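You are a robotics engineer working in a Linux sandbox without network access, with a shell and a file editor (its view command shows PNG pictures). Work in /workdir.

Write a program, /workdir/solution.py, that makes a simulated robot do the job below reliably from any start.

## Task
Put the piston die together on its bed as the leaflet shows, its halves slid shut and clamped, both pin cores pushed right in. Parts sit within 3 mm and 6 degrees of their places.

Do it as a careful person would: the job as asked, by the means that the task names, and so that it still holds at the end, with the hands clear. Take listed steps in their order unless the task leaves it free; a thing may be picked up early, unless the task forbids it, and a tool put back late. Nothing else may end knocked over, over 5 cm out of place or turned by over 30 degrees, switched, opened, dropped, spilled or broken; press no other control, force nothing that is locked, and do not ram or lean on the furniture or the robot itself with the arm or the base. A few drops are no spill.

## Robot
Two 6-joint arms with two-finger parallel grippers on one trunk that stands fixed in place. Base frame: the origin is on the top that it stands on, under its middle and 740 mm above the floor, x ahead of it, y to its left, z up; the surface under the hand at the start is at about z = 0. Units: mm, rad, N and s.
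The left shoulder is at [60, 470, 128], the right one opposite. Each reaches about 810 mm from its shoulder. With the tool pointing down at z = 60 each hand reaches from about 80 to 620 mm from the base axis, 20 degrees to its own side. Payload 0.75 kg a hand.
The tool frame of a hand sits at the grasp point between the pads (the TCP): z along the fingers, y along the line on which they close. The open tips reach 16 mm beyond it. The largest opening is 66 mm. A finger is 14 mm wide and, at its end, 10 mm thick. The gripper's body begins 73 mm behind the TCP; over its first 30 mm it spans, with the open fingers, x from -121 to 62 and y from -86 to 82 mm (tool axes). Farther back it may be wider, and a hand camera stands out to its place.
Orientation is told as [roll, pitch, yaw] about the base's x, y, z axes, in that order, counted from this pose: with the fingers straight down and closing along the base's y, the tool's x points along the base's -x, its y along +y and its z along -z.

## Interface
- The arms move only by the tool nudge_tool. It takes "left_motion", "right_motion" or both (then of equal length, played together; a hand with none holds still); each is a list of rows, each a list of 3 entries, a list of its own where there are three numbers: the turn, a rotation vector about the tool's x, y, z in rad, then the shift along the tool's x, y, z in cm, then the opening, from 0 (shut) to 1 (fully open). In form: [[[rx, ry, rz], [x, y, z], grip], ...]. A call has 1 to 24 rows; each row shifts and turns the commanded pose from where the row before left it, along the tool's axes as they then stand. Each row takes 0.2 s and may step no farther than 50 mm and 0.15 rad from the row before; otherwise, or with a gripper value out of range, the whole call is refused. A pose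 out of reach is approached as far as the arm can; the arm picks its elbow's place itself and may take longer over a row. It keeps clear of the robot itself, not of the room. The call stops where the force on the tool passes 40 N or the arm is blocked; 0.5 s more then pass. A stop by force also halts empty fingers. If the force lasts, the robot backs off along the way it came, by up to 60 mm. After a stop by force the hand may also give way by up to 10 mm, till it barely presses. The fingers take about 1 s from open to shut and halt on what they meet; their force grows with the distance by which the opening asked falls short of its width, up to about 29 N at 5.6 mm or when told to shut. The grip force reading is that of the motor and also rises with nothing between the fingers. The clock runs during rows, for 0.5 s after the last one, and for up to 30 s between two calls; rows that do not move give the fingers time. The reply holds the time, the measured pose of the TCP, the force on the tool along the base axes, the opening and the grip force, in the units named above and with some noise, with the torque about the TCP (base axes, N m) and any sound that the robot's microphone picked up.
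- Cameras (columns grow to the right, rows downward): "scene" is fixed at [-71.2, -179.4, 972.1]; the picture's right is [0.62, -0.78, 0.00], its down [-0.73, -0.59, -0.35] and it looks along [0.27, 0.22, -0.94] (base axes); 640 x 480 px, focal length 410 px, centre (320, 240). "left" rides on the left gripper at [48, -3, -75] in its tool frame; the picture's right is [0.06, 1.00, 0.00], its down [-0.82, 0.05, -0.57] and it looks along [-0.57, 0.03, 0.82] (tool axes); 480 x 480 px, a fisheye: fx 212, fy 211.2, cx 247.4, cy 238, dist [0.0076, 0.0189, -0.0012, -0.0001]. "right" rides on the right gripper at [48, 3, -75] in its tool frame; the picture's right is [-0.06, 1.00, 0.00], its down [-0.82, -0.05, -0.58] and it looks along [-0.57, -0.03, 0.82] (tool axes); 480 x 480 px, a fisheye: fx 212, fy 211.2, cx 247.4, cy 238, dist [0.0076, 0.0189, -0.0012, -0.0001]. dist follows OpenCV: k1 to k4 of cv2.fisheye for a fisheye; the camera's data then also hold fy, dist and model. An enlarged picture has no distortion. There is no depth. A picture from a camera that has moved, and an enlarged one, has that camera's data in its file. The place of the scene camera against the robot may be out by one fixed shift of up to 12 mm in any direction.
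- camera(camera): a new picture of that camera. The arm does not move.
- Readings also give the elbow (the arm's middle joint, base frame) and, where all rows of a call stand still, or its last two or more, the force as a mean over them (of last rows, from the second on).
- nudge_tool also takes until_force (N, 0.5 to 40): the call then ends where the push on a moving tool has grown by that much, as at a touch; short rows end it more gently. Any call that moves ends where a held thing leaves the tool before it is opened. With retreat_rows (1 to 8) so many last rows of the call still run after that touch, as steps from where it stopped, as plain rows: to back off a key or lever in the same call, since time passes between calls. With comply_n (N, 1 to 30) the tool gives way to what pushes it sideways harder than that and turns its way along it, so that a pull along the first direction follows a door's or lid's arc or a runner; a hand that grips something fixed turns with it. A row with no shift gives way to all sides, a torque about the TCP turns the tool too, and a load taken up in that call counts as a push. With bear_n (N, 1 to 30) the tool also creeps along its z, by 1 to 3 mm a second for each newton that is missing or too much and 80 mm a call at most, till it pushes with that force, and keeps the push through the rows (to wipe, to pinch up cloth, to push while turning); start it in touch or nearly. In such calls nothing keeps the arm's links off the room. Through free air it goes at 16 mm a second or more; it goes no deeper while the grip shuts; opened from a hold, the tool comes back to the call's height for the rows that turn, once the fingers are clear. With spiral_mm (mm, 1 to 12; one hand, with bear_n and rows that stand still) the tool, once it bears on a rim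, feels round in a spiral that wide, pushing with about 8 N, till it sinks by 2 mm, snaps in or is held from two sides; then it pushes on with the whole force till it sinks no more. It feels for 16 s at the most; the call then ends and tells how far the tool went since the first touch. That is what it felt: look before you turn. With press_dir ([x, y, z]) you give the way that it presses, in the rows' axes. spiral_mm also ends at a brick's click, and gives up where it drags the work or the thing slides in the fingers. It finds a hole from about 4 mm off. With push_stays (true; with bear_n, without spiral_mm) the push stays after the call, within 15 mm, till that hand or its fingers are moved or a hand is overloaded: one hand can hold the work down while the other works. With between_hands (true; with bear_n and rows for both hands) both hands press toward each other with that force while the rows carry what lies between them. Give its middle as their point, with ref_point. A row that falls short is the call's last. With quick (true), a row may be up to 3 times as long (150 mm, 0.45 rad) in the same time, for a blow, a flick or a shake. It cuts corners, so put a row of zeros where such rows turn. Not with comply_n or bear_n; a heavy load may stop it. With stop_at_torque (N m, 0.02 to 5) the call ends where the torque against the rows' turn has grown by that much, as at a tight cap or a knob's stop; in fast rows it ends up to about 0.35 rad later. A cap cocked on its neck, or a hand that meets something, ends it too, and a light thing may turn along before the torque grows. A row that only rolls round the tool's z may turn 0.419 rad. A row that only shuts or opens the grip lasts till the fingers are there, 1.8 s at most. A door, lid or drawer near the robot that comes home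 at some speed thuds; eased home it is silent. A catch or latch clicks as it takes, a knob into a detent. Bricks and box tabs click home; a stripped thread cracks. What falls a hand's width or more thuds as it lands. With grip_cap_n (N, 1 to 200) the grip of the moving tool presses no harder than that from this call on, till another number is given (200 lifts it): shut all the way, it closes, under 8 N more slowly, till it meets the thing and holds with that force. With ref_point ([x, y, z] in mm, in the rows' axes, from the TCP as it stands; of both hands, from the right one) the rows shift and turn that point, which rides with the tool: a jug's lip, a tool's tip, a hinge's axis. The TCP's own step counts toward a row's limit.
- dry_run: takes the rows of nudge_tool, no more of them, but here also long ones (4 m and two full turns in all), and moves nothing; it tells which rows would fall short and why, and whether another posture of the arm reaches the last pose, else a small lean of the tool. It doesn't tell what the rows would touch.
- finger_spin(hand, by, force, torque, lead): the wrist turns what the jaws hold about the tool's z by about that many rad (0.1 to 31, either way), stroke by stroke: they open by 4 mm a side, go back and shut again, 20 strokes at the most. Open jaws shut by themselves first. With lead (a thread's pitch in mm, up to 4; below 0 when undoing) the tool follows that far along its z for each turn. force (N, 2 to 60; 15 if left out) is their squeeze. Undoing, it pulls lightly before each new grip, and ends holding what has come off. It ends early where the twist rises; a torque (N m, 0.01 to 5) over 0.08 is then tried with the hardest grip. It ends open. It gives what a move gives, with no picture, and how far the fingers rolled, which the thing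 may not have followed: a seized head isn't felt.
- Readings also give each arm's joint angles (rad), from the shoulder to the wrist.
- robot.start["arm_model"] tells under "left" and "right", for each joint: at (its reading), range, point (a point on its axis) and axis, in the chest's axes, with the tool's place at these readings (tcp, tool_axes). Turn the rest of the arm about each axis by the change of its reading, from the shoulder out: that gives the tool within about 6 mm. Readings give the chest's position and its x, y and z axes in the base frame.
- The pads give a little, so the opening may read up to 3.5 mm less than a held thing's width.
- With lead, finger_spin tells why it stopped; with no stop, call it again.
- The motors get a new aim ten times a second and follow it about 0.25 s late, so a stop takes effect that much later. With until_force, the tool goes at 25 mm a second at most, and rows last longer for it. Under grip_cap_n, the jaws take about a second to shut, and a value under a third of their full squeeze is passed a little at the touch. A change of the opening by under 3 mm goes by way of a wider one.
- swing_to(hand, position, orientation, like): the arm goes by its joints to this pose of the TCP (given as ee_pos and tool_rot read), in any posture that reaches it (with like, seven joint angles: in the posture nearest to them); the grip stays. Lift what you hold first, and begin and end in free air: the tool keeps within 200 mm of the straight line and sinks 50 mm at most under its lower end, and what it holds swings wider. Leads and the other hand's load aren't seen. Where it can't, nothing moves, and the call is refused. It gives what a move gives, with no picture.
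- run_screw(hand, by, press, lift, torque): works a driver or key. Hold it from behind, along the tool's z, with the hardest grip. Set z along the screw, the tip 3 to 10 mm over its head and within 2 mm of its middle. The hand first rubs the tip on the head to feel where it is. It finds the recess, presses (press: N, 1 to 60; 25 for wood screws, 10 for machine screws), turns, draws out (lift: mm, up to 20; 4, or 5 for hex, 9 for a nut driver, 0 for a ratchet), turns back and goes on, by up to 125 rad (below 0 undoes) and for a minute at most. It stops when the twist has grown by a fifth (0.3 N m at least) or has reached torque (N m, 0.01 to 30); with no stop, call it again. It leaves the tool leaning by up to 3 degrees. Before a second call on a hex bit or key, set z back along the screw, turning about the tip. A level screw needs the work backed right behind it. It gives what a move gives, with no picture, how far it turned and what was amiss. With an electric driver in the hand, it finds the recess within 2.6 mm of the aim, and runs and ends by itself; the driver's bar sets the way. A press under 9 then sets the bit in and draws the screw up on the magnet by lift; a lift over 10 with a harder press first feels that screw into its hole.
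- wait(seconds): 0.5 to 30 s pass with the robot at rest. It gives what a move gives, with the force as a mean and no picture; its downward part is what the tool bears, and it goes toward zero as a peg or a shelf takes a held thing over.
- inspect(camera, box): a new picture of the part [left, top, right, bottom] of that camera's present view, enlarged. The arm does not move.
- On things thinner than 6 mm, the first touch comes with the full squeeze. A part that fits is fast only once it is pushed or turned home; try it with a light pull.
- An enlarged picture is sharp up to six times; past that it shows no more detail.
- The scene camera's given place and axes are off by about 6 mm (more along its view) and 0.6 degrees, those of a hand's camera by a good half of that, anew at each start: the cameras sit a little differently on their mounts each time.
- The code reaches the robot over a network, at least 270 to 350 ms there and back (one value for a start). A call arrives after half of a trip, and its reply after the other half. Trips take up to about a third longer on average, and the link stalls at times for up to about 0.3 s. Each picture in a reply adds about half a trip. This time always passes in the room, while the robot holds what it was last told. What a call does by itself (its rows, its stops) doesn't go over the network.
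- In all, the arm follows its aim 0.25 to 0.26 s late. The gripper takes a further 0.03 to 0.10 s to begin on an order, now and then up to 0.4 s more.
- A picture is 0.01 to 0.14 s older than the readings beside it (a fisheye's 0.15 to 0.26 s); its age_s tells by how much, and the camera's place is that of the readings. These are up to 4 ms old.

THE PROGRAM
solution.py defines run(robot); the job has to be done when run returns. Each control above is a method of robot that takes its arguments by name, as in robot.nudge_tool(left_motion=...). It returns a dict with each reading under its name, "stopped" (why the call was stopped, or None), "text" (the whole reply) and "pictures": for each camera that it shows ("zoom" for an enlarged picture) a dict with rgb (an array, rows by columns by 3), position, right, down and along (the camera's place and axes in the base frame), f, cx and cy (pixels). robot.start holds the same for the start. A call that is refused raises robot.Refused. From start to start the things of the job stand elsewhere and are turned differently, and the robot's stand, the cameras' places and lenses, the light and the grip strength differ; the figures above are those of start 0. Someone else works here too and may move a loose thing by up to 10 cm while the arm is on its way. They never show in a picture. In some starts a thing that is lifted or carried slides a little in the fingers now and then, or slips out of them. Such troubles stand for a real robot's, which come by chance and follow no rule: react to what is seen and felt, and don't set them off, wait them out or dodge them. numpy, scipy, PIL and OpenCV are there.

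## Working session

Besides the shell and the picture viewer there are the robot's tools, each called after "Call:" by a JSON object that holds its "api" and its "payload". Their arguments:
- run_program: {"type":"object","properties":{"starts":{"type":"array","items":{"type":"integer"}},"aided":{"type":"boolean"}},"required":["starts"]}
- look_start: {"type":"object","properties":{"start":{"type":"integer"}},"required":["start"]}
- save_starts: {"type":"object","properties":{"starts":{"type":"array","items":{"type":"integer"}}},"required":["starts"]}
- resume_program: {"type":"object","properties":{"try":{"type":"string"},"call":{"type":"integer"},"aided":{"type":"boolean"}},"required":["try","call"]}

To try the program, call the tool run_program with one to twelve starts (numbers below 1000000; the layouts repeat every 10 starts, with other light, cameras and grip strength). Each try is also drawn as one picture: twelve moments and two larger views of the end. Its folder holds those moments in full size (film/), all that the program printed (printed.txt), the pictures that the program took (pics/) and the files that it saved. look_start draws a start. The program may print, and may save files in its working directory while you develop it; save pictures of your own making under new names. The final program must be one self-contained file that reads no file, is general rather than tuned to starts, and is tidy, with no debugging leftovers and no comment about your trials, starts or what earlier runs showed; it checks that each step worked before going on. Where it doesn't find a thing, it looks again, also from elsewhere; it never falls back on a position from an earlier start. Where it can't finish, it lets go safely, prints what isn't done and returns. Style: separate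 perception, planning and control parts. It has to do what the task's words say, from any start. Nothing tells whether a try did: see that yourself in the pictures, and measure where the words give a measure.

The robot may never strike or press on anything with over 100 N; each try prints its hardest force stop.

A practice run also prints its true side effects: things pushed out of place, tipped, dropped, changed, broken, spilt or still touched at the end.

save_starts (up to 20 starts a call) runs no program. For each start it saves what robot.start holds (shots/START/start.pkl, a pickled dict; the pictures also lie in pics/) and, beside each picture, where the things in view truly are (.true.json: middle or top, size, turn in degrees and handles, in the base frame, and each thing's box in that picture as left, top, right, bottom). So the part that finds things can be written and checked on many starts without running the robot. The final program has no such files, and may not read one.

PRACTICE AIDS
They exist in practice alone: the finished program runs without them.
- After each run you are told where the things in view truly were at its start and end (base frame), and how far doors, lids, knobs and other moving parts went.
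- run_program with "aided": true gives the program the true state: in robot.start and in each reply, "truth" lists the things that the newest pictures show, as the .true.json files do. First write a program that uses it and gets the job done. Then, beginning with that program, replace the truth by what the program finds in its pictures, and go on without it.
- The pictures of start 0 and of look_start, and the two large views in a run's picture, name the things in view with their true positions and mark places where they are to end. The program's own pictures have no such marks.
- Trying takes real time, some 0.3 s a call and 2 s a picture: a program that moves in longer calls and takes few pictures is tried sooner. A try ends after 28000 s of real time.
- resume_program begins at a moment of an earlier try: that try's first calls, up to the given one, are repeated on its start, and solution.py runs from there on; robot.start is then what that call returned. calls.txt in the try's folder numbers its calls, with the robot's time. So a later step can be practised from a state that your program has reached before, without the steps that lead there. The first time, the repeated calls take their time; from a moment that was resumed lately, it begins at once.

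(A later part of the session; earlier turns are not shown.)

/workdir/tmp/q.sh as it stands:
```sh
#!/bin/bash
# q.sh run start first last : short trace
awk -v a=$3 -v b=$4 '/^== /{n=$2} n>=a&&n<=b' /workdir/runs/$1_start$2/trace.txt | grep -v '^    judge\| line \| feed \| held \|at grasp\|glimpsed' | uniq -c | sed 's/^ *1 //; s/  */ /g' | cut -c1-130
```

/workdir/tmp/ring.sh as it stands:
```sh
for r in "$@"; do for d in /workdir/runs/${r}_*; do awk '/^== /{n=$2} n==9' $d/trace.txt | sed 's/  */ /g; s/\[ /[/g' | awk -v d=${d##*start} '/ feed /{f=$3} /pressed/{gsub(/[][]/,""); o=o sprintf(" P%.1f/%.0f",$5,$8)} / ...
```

Call:
{"api": "run_program", "payload": {"starts": [175,176,177,178,179,180,181,182,183,184,185,186]}}

```text
start 175: the program ran to its end; ended at 981 s after 412 calls; force stops 0; side effects: none; picture: runs/044_start175/film.png
truly, at the start (base frame, mm): side core middle [275.0, 371.0, 28.0], turned 90.0 degrees; side core middle [275.0, 269.0, 28.0], turned -90.0 degrees; wedge core middle [275.0, 320.0, 28.0], turned -90.0 degrees; left die half middle [334.0, 167.0, 24.0], turned -106.0 degrees; die clamp middle [123.0, 200.0, 17.0], turned -56.0 degrees; pin core middle [170.0, 286.0, 15.0], turned 0.0 degrees; dowel middle [206.0, -385.0, 19.0], turned -90.0 degrees; right die half middle [205.0, -201.0, 24.0], turned -97.0 degrees; die clamp middle [129.0, 146.0, 17.0], turned -63.0 degrees; pin core middle [170.0, -286.0, 15.0], turned 180.0 degrees; dowel middle [254.0, -385.0, 19.0], turned -90.0 degrees; ring insert middle [20.0, 279.0, 5.0], turned -76.0 degrees; crown die middle [340.0, -246.0, 12.0], turned -91.0 degrees; feeder sleeve middle [45.0, -88.0, 18.0], turned -59.0 degrees; foam filter middle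 [37.0, -261.0, 9.0], turned -91.0 degrees; pouring cup middle [95.0, -292.0, 20.0], turned -86.0 degrees
truly, at the end (base frame, mm): side core middle [210.0, 12.0, 35.0], turned 90.0 degrees; wedge core middle [210.0, 0.0, 35.0], turned 90.0 degrees; left die half middle [197.0, 22.0, 46.0], turned -90.0 degrees; die clamp middle [133.0, 0.0, 67.0], turned -90.0 degrees; pin core middle [211.0, 40.0, 42.0], turned 95.0 degrees; dowel middle [239.0, -26.0, 75.0], turned 150.0 degrees; right die half middle [197.0, -23.0, 46.0], turned -90.0 degrees; die clamp middle [262.0, -1.0, 67.0], turned -90.0 degrees; pin core middle [210.0, -41.0, 42.0], turned 99.0 degrees; dowel middle [240.0, 26.0, 75.0], turned 180.0 degrees; crown die middle [215.0, 1.0, 82.0], turned -91.0 degrees; feeder sleeve middle [211.0, 1.0, 98.0], turned 160.0 degrees; foam filter middle [161.0, 0.0, 69.0], turned -94.0 degrees; pouring cup middle [161.0, 1.0, 90.0], turned 124.0 degrees; leaflet middle [510.0, -131.0, 133.0], turned -89.0 degrees

start 176: the program ran to its end; ended at 918 s after 393 calls; force stops 0; side effects: none; picture: runs/044_start176/film.png
truly, at the start (base frame, mm): side core middle [275.0, 421.0, 28.0], turned 90.0 degrees; side core middle [275.0, 319.0, 28.0], turned -90.0 degrees; wedge core middle [275.0, 370.0, 28.0], turned -90.0 degrees; left die half middle [169.0, 210.0, 24.0], turned -117.0 degrees; die clamp middle [81.0, 109.0, 17.0], turned -116.0 degrees; pin core middle [170.0, 336.0, 15.0], turned 0.0 degrees; dowel middle [206.0, -335.0, 19.0], turned -90.0 degrees; right die half middle [193.0, -116.0, 24.0], turned -51.0 degrees; die clamp middle [12.0, 235.0, 17.0], turned -93.0 degrees; pin core middle [170.0,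 -236.0, 15.0], turned 180.0 degrees; dowel middle [254.0, -335.0, 19.0], turned -90.0 degrees; ring insert middle [67.0, 321.0, 5.0], turned -58.0 degrees; crown die middle [357.0, -198.0, 12.0], turned -107.0 degrees; feeder sleeve middle [57.0, -68.0, 18.0], turned -106.0 degrees; foam filter middle [59.0, -183.0, 9.0], turned -72.0 degrees; pouring cup middle [96.0, -291.0, 20.0], turned -110.0 degrees
truly, at the end (base frame, mm): side core middle [210.0, 62.0, 35.0], turned 90.0 degrees; side core middle [210.0, 38.0, 35.0], turned -90.0 degrees; wedge core middle [210.0, 50.0, 35.0], turned 90.0 degrees; left die half middle [197.0, 72.0, 46.0], turned -90.0 degrees; die clamp middle [261.0, 51.0, 67.0], turned 90.0 degrees; pin core middle [210.0, 90.0, 42.0], turned 72.0 degrees; dowel middle [206.0, -335.0, 19.0], turned -90.0 degrees; right die half middle [197.0, 28.0, 46.0], turned -90.0 degrees; die clamp middle [133.0, 49.0, 67.0], turned 90.0 degrees; pin core middle [210.0, 10.0, 42.0], turned 57.0 degrees; dowel middle [254.0, -335.0, 19.0], turned -90.0 degrees; ring insert middle [100.0, 381.0, 5.0], turned -58.0 degrees; crown die middle [357.0, -198.0, 12.0], turned -107.0 degrees; feeder sleeve middle [57.0, -68.0, 18.0], turned -106.0 degrees; foam filter middle [59.0, -183.0, 9.0], turned -72.0 degrees; pouring cup middle [96.0, -291.0, 20.0], turned -110.0 degrees
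9:FAIL419

start 177: the program ran to its end; ended at 1082 s after 491 calls; force stops 0; side effects: none; picture: runs/044_start177/film.png
truly, at the start (base frame, mm): side core middle [275.0, 321.0, 28.0], turned 90.0 degrees; side core middle [275.0, 219.0, 28.0], turned -90.0 degrees; wedge core middle [275.0, 270.0, 28.0], turned -90.0 degrees; left die half middle [324.0, 134.0, 24.0], turned -102.0 degrees; die clamp middle [34.0, 119.0, 17.0], turned -114.0 degrees; pin core middle [170.0, 236.0, 15.0], turned 0.0 degrees; dowel middle [206.0, -435.0, 19.0], turned -90.0 degrees; right die half middle [338.0, -133.0, 24.0], turned -129.0 degrees; die clamp middle [142.0, 152.0, 17.0], turned -88.0 degrees; pin core middle [170.0, -336.0, 15.0], turned 180.0 degrees; dowel middle [254.0, -435.0, 19.0], turned -90.0 degrees; ring insert middle [44.0, 246.0, 5.0], turned -100.0 degrees; crown die middle [358.0, -320.0, 12.0], turned -61.0 degrees; feeder sleeve middle [-13.0, -93.0, 18.0], turned -66.0 degrees; foam filter middle [140.0, -176.0, 9.0], turned -122.0 degrees; pouring cup middle [12.0, -313.0, 20.0], turned -96.0 degrees
truly, at the end (base frame, mm): side core middle [210.0, -38.0, 35.0], turned 90.0 degrees; wedge core middle [210.0, -50.0, 35.0], turned 90.0 degrees; left die half middle [197.0, -28.0, 46.0], turned -90.0 degrees; die clamp middle [133.0, -50.0, 67.0], turned -91.0 degrees; pin core middle [210.0, -10.0, 42.0], turned 69.0 degrees; dowel middle [239.0, -75.0, 75.0], turned 109.0 degrees; right die half middle [197.0, -72.0, 46.0], turned -90.0 degrees; die clamp middle [261.0, -51.0, 67.0], turned -90.0 degrees; pin core middle [210.0, -91.0, 42.0], turned 14.0 degrees; dowel middle [240.0, -23.0, 75.0],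 turned 89.0 degrees; crown die middle [215.0, -48.0, 82.0], turned -92.0 degrees; feeder sleeve middle [211.0, -48.0, 98.0], turned -112.0 degrees; pouring cup middle [161.0, -49.0, 90.0], turned 108.0 degrees; leaflet middle [546.0, -109.0, 133.0], turned -90.0 degrees

start 178: the program ran to its end; ended at 987 s after 437 calls; force stops 0; side effects: none; picture: runs/044_start178/film.png
truly, at the start (base frame, mm): side core middle [275.0, 321.0, 28.0], turned 90.0 degrees; side core middle [275.0, 219.0, 28.0], turned -90.0 degrees; wedge core middle [275.0, 270.0, 28.0], turned -90.0 degrees; left die half middle [294.0, 112.0, 24.0], turned -114.0 degrees; die clamp middle [153.0, 97.0, 17.0], turned -103.0 degrees; pin core middle [170.0, 236.0, 15.0], turned 0.0 degrees; dowel middle [206.0, -435.0, 19.0], turned -90.0 degrees; right die half middle [307.0, -226.0, 24.0], turned -85.0 degrees; die clamp middle [66.0, 196.0, 17.0], turned -78.0 degrees; pin core middle [170.0, -336.0, 15.0], turned 180.0 degrees; dowel middle [254.0, -435.0, 19.0], turned -90.0 degrees; ring insert middle [54.0, 287.0, 5.0], turned -64.0 degrees; crown die middle [268.0, -312.0, 12.0], turned -89.0 degrees; feeder sleeve middle [116.0, -161.0, 18.0], turned -113.0 degrees; foam filter middle [-1.0, -204.0, 9.0], turned -109.0 degrees; pouring cup middle [159.0, -253.0, 20.0], turned -99.0 degrees
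truly, at the end (base frame, mm): side core middle [210.0, -38.0, 35.0], turned 89.0 degrees; wedge core middle [210.0, -50.0, 35.0], turned 90.0 degrees; left die half middle [197.0, -28.0, 46.0], turned -90.0 degrees; die clamp middle [260.0, -50.0, 67.0], turned -91.0 degrees; pin core middle [210.0, -9.0, 42.0], turned 94.0 degrees; dowel middle [239.0, -76.0, 75.0], turned 61.0 degrees; right die half middle [197.0, -72.0, 46.0], turned -90.0 degrees; die clamp middle [134.0, -49.0, 67.0], turned 89.0 degrees; pin core middle [210.0, -90.0, 42.0], turned 90.0 degrees; dowel middle [239.0, -24.0, 75.0], turned -90.0 degrees; crown die middle [215.0, -50.0, 82.0], turned -90.0 degrees; feeder sleeve middle [211.0, -50.0, 98.0], turned -135.0 degrees; foam filter middle [160.0, -50.0, 69.0], turned 40.0 degrees; pouring cup middle [160.0, -50.0, 90.0], turned -92.0 degrees

start 179: the program ran to its end; ended at 1014 s after 447 calls; force stops 0; side effects: none; picture: runs/044_start179/film.png
truly, at the start (base frame, mm): side core middle [275.0, 371.0, 28.0], turned 90.0 degrees; side core middle [275.0, 269.0, 28.0], turned -90.0 degrees; wedge core middle [275.0, 320.0, 28.0], turned -90.0 degrees; left die half middle [181.0, 186.0, 24.0], turned -81.0 degrees; die clamp middle [11.0, 130.0, 17.0], turned -71.0 degrees; pin core middle [170.0, 286.0, 15.0], turned 0.0 degrees; dowel middle [206.0, -385.0, 19.0], turned -90.0 degrees; right die half middle [211.0, -169.0, 24.0], turned -81.0 degrees; die clamp middle [89.0, 276.0, 17.0], turned -67.0 degrees; pin core middle [170.0, -286.0, 15.0], turned 180.0 degrees; dowel middle [254.0, -385.0, 19.0], turned -90.0 degrees; ring insert middle [14.0, 276.0, 5.0], turned -119.0 degrees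; crown die middle [316.0, -291.0, 12.0], turned -115.0 degrees; feeder sleeve middle [70.0, -37.0, 18.0], turned -101.0 degrees; foam filter middle [75.0, -228.0, 9.0], turned -90.0 degrees; pouring cup middle [11.0, -238.0, 20.0], turned -77.0 degrees
truly, at the end (base frame, mm): side core middle [210.0, 12.0, 35.0], turned 90.0 degrees; side core middle [210.0, -12.0, 35.0], turned -90.0 degrees; wedge core middle [210.0, 0.0, 35.0], turned 90.0 degrees; left die half middle [197.0, 22.0, 46.0], turned -90.0 degrees; die clamp middle [261.0, -1.0, 67.0], turned 90.0 degrees; pin core middle [210.0, 40.0, 42.0], turned 96.0 degrees; dowel middle [239.0, -26.0, 75.0], turned 43.0 degrees; right die half middle [197.0, -22.0, 46.0], turned -90.0 degrees; die clamp middle [133.0, 0.0, 67.0], turned 89.0 degrees; pin core middle [210.0, -41.0, 42.0], turned 96.0 degrees; dowel middle [239.0, 26.0, 75.0], turned 120.0 degrees; crown die middle [214.0, -1.0, 82.0], turned -90.0 degrees; feeder sleeve middle [210.0, -1.0, 98.0], turned 89.0 degrees; foam filter middle [160.0, 0.0, 69.0], turned 65.0 degrees; pouring cup middle [160.0, -1.0, 90.0], turned -73.0 degrees; leaflet middle [504.0, 91.0, 133.0], turned -97.0 degrees

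start 180: the program ran to its end; ended at 952 s after 414 calls; force stops 0; side effects: none; picture: runs/044_start180/film.png
truly, at the start (base frame, mm): side core middle [275.0, 421.0, 28.0], turned 90.0 degrees; side core middle [275.0, 319.0, 28.0], turned -90.0 degrees; wedge core middle [275.0, 370.0, 28.0], turned -90.0 degrees; left die half middle [235.0, 186.0, 24.0], turned -103.0 degrees; die clamp middle [69.0, 140.0, 17.0], turned -73.0 degrees; pin core middle [170.0, 336.0, 15.0], turned 0.0 degrees; dowel middle [206.0, -335.0, 19.0], turned -90.0 degrees; right die half middle [268.0, -101.0, 24.0], turned -106.0 degrees; die clamp middle [108.0, 283.0, 17.0], turned -94.0 degrees; pin core middle [170.0, -236.0, 15.0], turned 180.0 degrees; dowel middle [254.0, -335.0, 19.0], turned -90.0 degrees; ring insert middle [32.0, 334.0, 5.0], turned -81.0 degrees; crown die middle [368.0, -226.0, 12.0], turned -96.0 degrees; feeder sleeve middle [9.0, -105.0, 18.0], turned -66.0 degrees; foam filter middle [8.0, -162.0, 9.0], turned -98.0 degrees; pouring cup middle [41.0, -274.0, 20.0], turned -121.0 degrees
truly, at the end (base frame, mm): side core middle [210.0, 38.0, 35.0], turned -90.0 degrees; wedge core middle [210.0, 50.0, 35.0], turned 90.0 degrees; left die half middle [197.0, 72.0, 46.0], turned -90.0 degrees; die clamp middle [260.0, 50.0, 67.0], turned -91.0 degrees; pin core middle [210.0, 90.0, 42.0], turned 101.0 degrees; dowel middle [239.0, 24.0, 75.0], turned -165.0 degrees; right die half middle [197.0, 28.0, 46.0], turned -90.0 degrees; die clamp middle [133.0, 50.0, 67.0], turned 89.0 degrees; pin core middle [210.0, 10.0, 42.0], turned 77.0 degrees; dowel middle [239.0, 76.0, 75.0], turned -76.0 degrees; crown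 die middle [214.0, 50.0, 82.0], turned -90.0 degrees; feeder sleeve middle [210.0, 50.0, 98.0], turned -111.0 degrees; foam filter middle [160.0, 50.0, 69.0], turned -95.0 degrees; pouring cup middle [160.0, 50.0, 90.0], turned -40.0 degrees; leaflet middle [509.0, 110.0, 133.0], turned -83.0 degrees

start 181: the program ran to its end; ended at 910 s after 402 calls; force stops 0; side effects: none; picture: runs/044_start181/film.png
truly, at the start (base frame, mm): side core middle [275.0, 371.0, 28.0], turned 90.0 degrees; side core middle [275.0, 269.0, 28.0], turned -90.0 degrees; wedge core middle [275.0, 320.0, 28.0], turned -90.0 degrees; left die half middle [304.0, 185.0, 24.0], turned -96.0 degrees; die clamp middle [52.0, 81.0, 17.0], turned -101.0 degrees; pin core middle [170.0, 286.0, 15.0], turned 0.0 degrees; dowel middle [206.0, -385.0, 19.0], turned -90.0 degrees; right die half middle [333.0, -164.0, 24.0], turned -102.0 degrees; die clamp middle [-8.0, 141.0, 17.0], turned -90.0 degrees; pin core middle [170.0, -286.0, 15.0], turned 180.0 degrees; dowel middle [254.0, -385.0, 19.0], turned -90.0 degrees; ring insert middle [103.0, 224.0, 5.0], turned -122.0 degrees; crown die middle [355.0, -307.0, 12.0], turned -54.0 degrees; feeder sleeve middle [26.0, -114.0, 18.0], turned -111.0 degrees; foam filter middle [130.0, -162.0, 9.0], turned -69.0 degrees; pouring cup middle [14.0, -309.0, 20.0], turned -88.0 degrees
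truly, at the end (base frame, mm): side core middle [210.0, 12.0, 35.0], turned 90.0 degrees; wedge core middle [210.0, 0.0, 35.0], turned 90.0 degrees; left die half middle [197.0, 22.0, 46.0], turned -90.0 degrees; die clamp middle [261.0, 1.0, 67.0], turned -90.0 degrees; pin core middle [210.0, 41.0, 42.0], turned 97.0 degrees; dowel middle [240.0, -25.0, 75.0], turned 75.0 degrees; right die half middle [197.0, -22.0, 46.0], turned -90.0 degrees; die clamp middle [134.0, 0.0, 67.0], turned -91.0 degrees; pin core middle [211.0, -40.0, 42.0], turned 78.0 degrees; dowel middle [239.0, 26.0, 75.0], turned -105.0 degrees; crown die middle [215.0, 1.0, 82.0], turned -90.0 degrees; feeder sleeve middle [211.0, 1.0, 98.0], turned 148.0 degrees; foam filter middle [160.0, 0.0, 69.0], turned 75.0 degrees; pouring cup middle [160.0, 1.0, 90.0], turned -70.0 degrees

start 182: the program ran to its end; ended at 1181 s after 522 calls; force stops 0; side effects: none; picture: runs/044_start182/film.png
truly, at the start (base frame, mm): side core middle [275.0, 421.0, 28.0], turned 90.0 degrees; side core middle [275.0, 319.0, 28.0], turned -90.0 degrees; wedge core middle [275.0, 370.0, 28.0], turned -90.0 degrees; left die half middle [237.0, 210.0, 24.0], turned -60.0 degrees; die clamp middle [85.0, 176.0, 17.0], turned -121.0 degrees; pin core middle [170.0, 336.0, 15.0], turned 0.0 degrees; dowel middle [206.0, -335.0, 19.0], turned -90.0 degrees; right die half middle [295.0, -109.0, 24.0], turned -82.0 degrees; die clamp middle [132.0, 187.0, 17.0], turned -113.0 degrees; pin core middle [170.0, -236.0, 15.0], turned 180.0 degrees; dowel middle [254.0, -335.0, 19.0], turned -90.0 degrees; ring insert middle [27.0, 300.0, 5.0], turned -85.0 degrees; crown die middle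 [336.0, -219.0, 12.0], turned -74.0 degrees; feeder sleeve middle [37.0, -109.0, 18.0], turned -129.0 degrees; foam filter middle [1.0, -161.0, 9.0], turned -112.0 degrees; pouring cup middle [0.0, -291.0, 20.0], turned -122.0 degrees
truly, at the end (base frame, mm): side core middle [210.0, 38.0, 35.0], turned -90.0 degrees; wedge core middle [210.0, 50.0, 35.0], turned 90.0 degrees; left die half middle [197.0, 73.0, 46.0], turned -90.0 degrees; die clamp middle [133.0, 50.0, 67.0], turned 90.0 degrees; pin core middle [210.0, 91.0, 42.0], turned 5.0 degrees; dowel middle [239.0, 25.0, 75.0], turned 94.0 degrees; right die half middle [197.0, 28.0, 46.0], turned -90.0 degrees; die clamp middle [261.0, 50.0, 67.0], turned -90.0 degrees; pin core middle [210.0, 10.0, 42.0], turned 166.0 degrees; dowel middle [239.0, 77.0, 75.0], turned -29.0 degrees; crown die middle [215.0, 52.0, 82.0], turned -90.0 degrees; feeder sleeve middle [211.0, 51.0, 98.0], turned 126.0 degrees; foam filter middle [160.0, 50.0, 69.0], turned 40.0 degrees; pouring cup middle [160.0, 50.0, 90.0], turned -48.0 degrees; leaflet middle [533.0, 50.0, 133.0], turned -96.0 degrees
11:ok166

start 183: the program ran to its end; ended at 992 s after 423 calls; force stops 0; side effects: none; picture: runs/044_start183/film.png
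truly, at the start (base frame, mm): side core middle [275.0, 421.0, 28.0], turned 90.0 degrees; side core middle [275.0, 319.0, 28.0], turned -90.0 degrees; wedge core middle [275.0, 370.0, 28.0], turned -90.0 degrees; left die half middle [300.0, 192.0, 24.0], turned -117.0 degrees; die clamp middle [183.0, 204.0, 17.0], turned -98.0 degrees; pin core middle [170.0, 336.0, 15.0], turned 0.0 degrees; dowel middle [206.0, -335.0, 19.0], turned -90.0 degrees; right die half middle [219.0, -113.0, 24.0], turned -57.0 degrees; die clamp middle [1.0, 219.0, 17.0], turned -116.0 degrees; pin core middle [170.0, -236.0, 15.0], turned 180.0 degrees; dowel middle [254.0, -335.0, 19.0], turned -90.0 degrees; ring insert middle [121.0, 260.0, 5.0], turned -54.0 degrees; crown die middle [340.0, -249.0, 12.0], turned -66.0 degrees; feeder sleeve middle [49.0, -140.0, 18.0], turned -63.0 degrees; foam filter middle [99.0, -180.0, 9.0], turned -80.0 degrees; pouring cup middle [92.0, -257.0, 20.0], turned -66.0 degrees
truly, at the end (base frame, mm): side core middle [210.0, 62.0, 35.0], turned 90.0 degrees; side core middle [210.0, 38.0, 35.0], turned -90.0 degrees; wedge core middle [210.0, 50.0, 35.0], turned 90.0 degrees; left die half middle [197.0, 72.0, 46.0], turned -90.0 degrees; die clamp middle [261.0, 50.0, 67.0], turned -90.0 degrees; pin core middle [210.0, 91.0, 42.0], turned 89.0 degrees; dowel middle [240.0, 76.0, 75.0], turned -59.0 degrees; right die half middle [197.0, 28.0, 46.0], turned -90.0 degrees; die clamp middle [134.0, 50.0, 67.0], turned 90.0 degrees; pin core middle [210.0, 9.0, 42.0], turned 89.0 degrees; dowel middle [239.0, 24.0, 75.0], turned 179.0 degrees; crown die middle [215.0, 51.0, 82.0], turned -91.0 degrees; feeder sleeve middle [211.0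, 52.0, 98.0], turned 10.0 degrees; foam filter middle [160.0, 50.0, 69.0], turned 63.0 degrees; pouring cup middle [160.0, 50.0, 90.0], turned 12.0 degrees; leaflet middle [515.0, 152.0, 133.0], turned -91.0 degrees

start 184: the program ran to its end; ended at 1207 s after 530 calls; force stops 0; side effects: none; picture: runs/044_start184/film.png
truly, at the start (base frame, mm): side core middle [275.0, 421.0, 28.0], turned 90.0 degrees; side core middle [275.0, 319.0, 28.0], turned -90.0 degrees; wedge core middle [275.0, 370.0, 28.0], turned -90.0 degrees; left die half middle [184.0, 198.0, 24.0], turned -86.0 degrees; die clamp middle [132.0, 258.0, 17.0], turned -57.0 degrees; pin core middle [170.0, 336.0, 15.0], turned 0.0 degrees; dowel middle [206.0, -335.0, 19.0], turned -90.0 degrees; right die half middle [240.0, -150.0, 24.0], turned -82.0 degrees; die clamp middle [71.0, 179.0, 17.0], turned -84.0 degrees; pin core middle [170.0, -236.0, 15.0], turned 180.0 degrees; dowel middle [254.0, -335.0, 19.0], turned -90.0 degrees; ring insert middle [45.0, 342.0, 5.0], turned -74.0 degrees; crown die middle [346.0, -245.0, 12.0], turned -113.0 degrees; feeder sleeve middle [78.0, -85.0, 18.0], turned -119.0 degrees; foam filter middle [64.0, -156.0, 9.0], turned -86.0 degrees; pouring cup middle [17.0, -271.0, 20.0], turned -117.0 degrees
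truly, at the end (base frame, mm): side core middle [210.0, 38.0, 35.0], turned -90.0 degrees; wedge core middle [210.0, 50.0, 35.0], turned 90.0 degrees; left die half middle [197.0, 72.0, 46.0], turned -90.0 degrees; die clamp middle [134.0, 50.0, 67.0], turned -90.0 degrees; pin core middle [210.0, 91.0, 42.0], turned 80.0 degrees; dowel middle [239.0, 24.0, 75.0], turned 74.0 degrees; right die half middle [197.0, 28.0, 46.0], turned -90.0 degrees; die clamp middle [261.0, 50.0, 67.0], turned -91.0 degrees; pin core middle [210.0, 9.0, 42.0], turned 93.0 degrees; dowel middle [239.0, 76.0, 75.0], turned -16.0 degrees; crown die middle [214.0, 49.0, 82.0], turned -90.0 degrees; feeder sleeve middle [210.0, 49.0, 98.0], turned -152.0 degrees; foam filter middle [160.0, 50.0, 69.0], turned 59.0 degrees; pouring cup middle [161.0, 50.0, 90.0], turned -40.0 degrees; leaflet middle [470.0, 99.0, 133.0], turned -96.0 degrees
9:ok351

start 185: the program ran to its end; ended at 1021 s after 462 calls; force stops 0; side effects: none; picture: runs/044_start185/film.png
truly, at the start (base frame, mm): side core middle [275.0, 371.0, 28.0], turned 90.0 degrees; side core middle [275.0, 269.0, 28.0], turned -90.0 degrees; wedge core middle [275.0, 320.0, 28.0], turned -90.0 degrees; left die half middle [334.0, 167.0, 24.0], turned -106.0 degrees; die clamp middle [123.0, 200.0, 17.0], turned -56.0 degrees; pin core middle [170.0, 286.0, 15.0], turned 0.0 degrees; dowel middle [206.0, -385.0, 19.0], turned -90.0 degrees; right die half middle [205.0, -201.0, 24.0], turned -97.0 degrees; die clamp middle [129.0, 146.0, 17.0], turned -63.0 degrees; pin core middle [170.0, -286.0, 15.0], turned 180.0 degrees; dowel middle [254.0, -385.0, 19.0], turned -90.0 degrees; ring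 insert middle [20.0, 279.0, 5.0], turned -76.0 degrees; crown die middle [340.0, -246.0, 12.0], turned -91.0 degrees; feeder sleeve middle [45.0, -88.0, 18.0], turned -59.0 degrees; foam filter middle [37.0, -261.0, 9.0], turned -91.0 degrees; pouring cup middle [95.0, -292.0, 20.0], turned -86.0 degrees
truly, at the end (base frame, mm): side core middle [210.0, 12.0, 35.0], turned 90.0 degrees; wedge core middle [210.0, 0.0, 35.0], turned 90.0 degrees; left die half middle [197.0, 22.0, 46.0], turned -90.0 degrees; die clamp middle [133.0, 0.0, 67.0], turned -90.0 degrees; pin core middle [210.0, 41.0, 42.0], turned 84.0 degrees; dowel middle [240.0, -25.0, 75.0], turned 120.0 degrees; right die half middle [197.0, -22.0, 46.0], turned -90.0 degrees; die clamp middle [260.0, 1.0, 67.0], turned 90.0 degrees; pin core middle [211.0, -40.0, 42.0], turned 77.0 degrees; dowel middle [239.0, 27.0, 75.0], turned 106.0 degrees; crown die middle [215.0, 1.0, 82.0], turned -89.0 degrees; feeder sleeve middle [210.0, 1.0, 98.0], turned 164.0 degrees; foam filter middle [160.0, 0.0, 69.0], turned -90.0 degrees; pouring cup middle [160.0, 0.0, 90.0], turned -87.0 degrees; leaflet middle [510.0, -131.0, 133.0], turned -89.0 degrees

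start 186: the program ran to its end; ended at 959 s after 424 calls; force stops 0; side effects: none; picture: runs/044_start186/film.png
truly, at the start (base frame, mm): side core middle [275.0, 421.0, 28.0], turned 90.0 degrees; side core middle [275.0, 319.0, 28.0], turned -90.0 degrees; wedge core middle [275.0, 370.0, 28.0], turned -90.0 degrees; left die half middle [169.0, 210.0, 24.0], turned -117.0 degrees; die clamp middle [81.0, 109.0, 17.0], turned -116.0 degrees; pin core middle [170.0, 336.0, 15.0], turned 0.0 degrees; dowel middle [206.0, -335.0, 19.0], turned -90.0 degrees; right die half middle [193.0, -116.0, 24.0], turned -51.0 degrees; die clamp middle [12.0, 235.0, 17.0], turned -93.0 degrees; pin core middle [170.0, -236.0, 15.0], turned 180.0 degrees; dowel middle [254.0, -335.0, 19.0], turned -90.0 degrees; ring insert middle [67.0, 321.0, 5.0], turned -58.0 degrees; crown die middle [357.0, -198.0, 12.0], turned -107.0 degrees; feeder sleeve middle [57.0, -68.0, 18.0], turned -106.0 degrees; foam filter middle [59.0, -183.0, 9.0], turned -72.0 degrees; pouring cup middle [96.0, -291.0, 20.0], turned -110.0 degrees
truly, at the end (base frame, mm): side core middle [210.0, 38.0, 35.0], turned -90.0 degrees; wedge core middle [210.0, 50.0, 35.0], turned 90.0 degrees; left die half middle [197.0, 72.0, 46.0], turned -90.0 degrees; die clamp middle [262.0, 50.0, 67.0], turned -90.0 degrees; pin core middle [211.0, 90.0, 42.0], turned 111.0 degrees; dowel middle [239.0, 24.0, 75.0], turned -180.0 degrees; right die half middle [197.0, 28.0, 46.0], turned -90.0 degrees; die clamp middle [134.0, 51.0, 67.0], turned 89.0 degrees; pin core middle [210.0, 9.0, 42.0], turned 74.0 degrees; dowel middle [239.0, 76.0, 75.0], turned -75.0 degrees; crown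 die middle [215.0, 51.0, 82.0], turned -91.0 degrees; feeder sleeve middle [211.0, 51.0, 98.0], turned 132.0 degrees; foam filter middle [161.0, 50.0, 69.0], turned 73.0 degrees; pouring cup middle [161.0, 50.0, 90.0], turned -33.0 degrees; leaflet middle [457.0, 128.0, 133.0], turned -103.0 degrees
```

```bash
cd /workdir; cp -r src tmp/src_044; tmp/q.sh 044 176 9 9 | head -50; tmp/q.sh 044 184 9 9 | head -60;  tmp/q.sh 044 182 11 11 | head -40; bash tmp/ring.sh 044; for d in runs/044_*; do echo -n "${d##*start}: "; grep -hv '^ \|^==\|^drops\|^end\|^The die' $d/trace.txt | cut -c1-70 | uniq -c | sed 's/  */ /g' | head -5 | tr '\n' ';'; echo; done | grep -v ': $'
```

```text
== 9 ring insert at call 218 t=495 wall=734 cpu=90
 [220] grasp left 11.79 51.80 0.01 0.00 ring insert
 [225] look failed
ring insert: the ring insert isn't where it was
 [246] found ring insert [102.05 382.5 0.01] 0.00 0.24
ring insert: no grasp reaches the ring insert
 [261] found ring insert [101.92 382.37 0. ] 0.00 -0.10
ring insert: no grasp reaches the ring insert
 5 ring insert: the ring insert isn't to be seen
Not done: ring insert, left dowel, right dowel, foam filter, crown die, pouring cup, feeder sleeve
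end 918.1 1390.3206255435944 {'swing_to': 1.2, 'nudge_tool': 391.8, 'camera': 124.8, 'dry_run': 82.5, 'inspect': 89.6}
== 9 ring insert at call 232 t=498 wall=736 cpu=89
 [235] grasp left 15.62 51.80 0.06 0.00 ring insert
 [243] look failed
 [255] fed 9.15 [ 0.81 -1.12 0. ]
 [271] fed 10.69 [ 0.58 -1.48 0. ]
ring insert: the ring insert doesn't go in
 [280] grasp left 26.28 51.80 0.32 0.00 ring insert
 [289] look failed
 [306] fed 8.61 [ 0.83 -1.69 0. ]
 [315] fed 8.70 [ 1.05 -1.83 0. ]
ring insert: the ring insert doesn't go in
 [323] grasp left 3.10 51.80 9.80 10.00 [110. 225. 0. 0.]
 [330] look failed
 [333] look failed
 [335] look failed
 [338] look failed
 [338] fed 1.17 [-0.02 -0.26 0. ]
 [346] found ring insert [109.31 224.52 -0.29] 0.90 -0.88
 [347] grasp left 13.28 51.80 0.90 0.00 ring insert
 [355] look failed
 [372] pressed [ 0.88 1.15 -0.16] [ 0.8 -1.2 10.9]
 [375] done [ 0.27 -0.19 0.24] 1.26
== 11 right dowel at call 292 t=685 wall=995 cpu=140
 [293] grasp right 4.41 9.90 1.85 0.00 right dowel
 [317] fed 9.60 [0.88 1.06 0. ]
 [326] fed 8.89 [ 0.54 0.88 -0. ]
 [334] fed 10.92 [-0.72 2.08 0. ]
 [350] fed 9.06 [0.7 0.85 0. ]
 [367] fed 10.35 [1.96 2.36 0. ]
 [383] fed 1.81 [0.78 0.28 0. ]
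 [385] done [-0.12 -0.33 0.51] 0.35
175 5.5 P-0.4/12 J0.85 D-1.0 | 176 0.0 D0.0 | 177 6.4 P-0.1/12 J0.81 D1.3 | 178 5.7 P0.2/8 J0.86 D-0.6 | 179 5.3 P0.5/11 J0.88 D1.3 | 180 7.2 P0.6/12 J0.9 D1.4 | 181 5.2 P1.1/3 J0.84 D1.3 | 182 5.8 P-0.6/10 J0.42 D1.7 | 183 5.4 P0.1/9 J0.9 D2.2 | 184 6.8 P-0.2/11 J0.82 D0.2 | 185 6.3 P0.8/5 J0.66 D0.1 | 186 7.0 P0.4/12 J0.88 D2.1 | 
176:  1 ring insert: the ring insert isn't where it was; 2 ring insert: no grasp reaches the ring insert; 5 ring insert: the ring insert isn't to be seen; 1 Not done: ring insert, left dowel, right dowel, foam filter, crown die;
177:  1 pouring cup: the pouring cup slipped out of the fingers;
178:  1 crown die: the crown die isn't where it was;
182:  1 left pin core: the pin core slipped out of the fingers; 1 right pin core: the pin core slipped out of the fingers;
183:  1 right dowel: the dowel isn't where it was;
184:  2 ring insert: the ring insert doesn't go in;
```

```bash
cd /workdir; ls; ls src dev tmp | head -150; wc -l src/*; cat dev/opts.py
```

```text
build.sh
dev
final.py
pics
runs
shots
solution.py
src
start0
tmp
dev:
ba.py
base.py
env.py
exp1.py
exp2.py
exp3.py
exp4.py
exp5.py
fake.py
fallplans.py
log.py
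models0.py
opts.py
plans.py
reperceive.py
replay.py
resurvey.py
shape.py
show.py
smoke.py
survey1.py
survey2.py
tools.py
trace.py
truth.py
unused.py

src:
00_head.py
10_geometry.py
20_models.py
25_kin.py
30_vision.py
35_find.py
40_eye.py
45_plan.py
50_control.py
60_skills.py
70_job.py

tmp:
a.png
a.txt
b.png
b.txt
b1.py
b2.py
ba1.pkl
ba1.py
ba2.py
ba3.py
boxes.txt
c.png
c.py
cam1.pkl
cam12.pkl
cam3.pkl
cam7.pkl
cast1.py
cast1.txt
cl.py
cl2.py
col2.py
cup.py
diag.py
die.py
done.py
dry.py
e1.py
e10.py
e11.py
e12.py
e13.py
e14.py
e2.py
e3.py
e4.py
e4b.py
e5.py
e6.py
e7.py
e8.py
e9.py
ed1.py
ed2.py
ed3.py
ed4.py
ed5.py
err9.pkl
exp1.pkl
f0.txt
f1.py
f7.txt
fa.py
fd.py
feat.pkl
final_036.py
good_029.py
h.py
index.jpg
j.py
j2.py
leaf.png
lg.py
m.png
m.py
m0.png
m1.png
m2.png
m3.png
m4.png
m5.png
m6.png
m7.png
m8.png
m9.png
mont.py
ms.py
o1.txt
o2.txt
ov.pkl
ov1.npy
ov12.npy
ov3.npy
ov7.npy
p.sh
pin98.py
pl1.txt
pl2.txt
plans_old.txt
pp.py
prof
q.sh
r1.py
r2.py
raw.py
rel.py
rests.py
ring.sh
rp
s1.txt
s2.txt
s3.txt
s5.txt
sh.py
shapes.pkl
slips.py
sol_031.py
sol_main.py
     8 src/00_head.py
   249 src/10_geometry.py
   197 src/20_models.py
   122 src/25_kin.py
   299 src/30_vision.py
   264 src/35_find.py
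   220 src/40_eye.py
   353 src/45_plan.py
   191 src/50_control.py
   373 src/60_skills.py
   264 src/70_job.py
  2540 total
```

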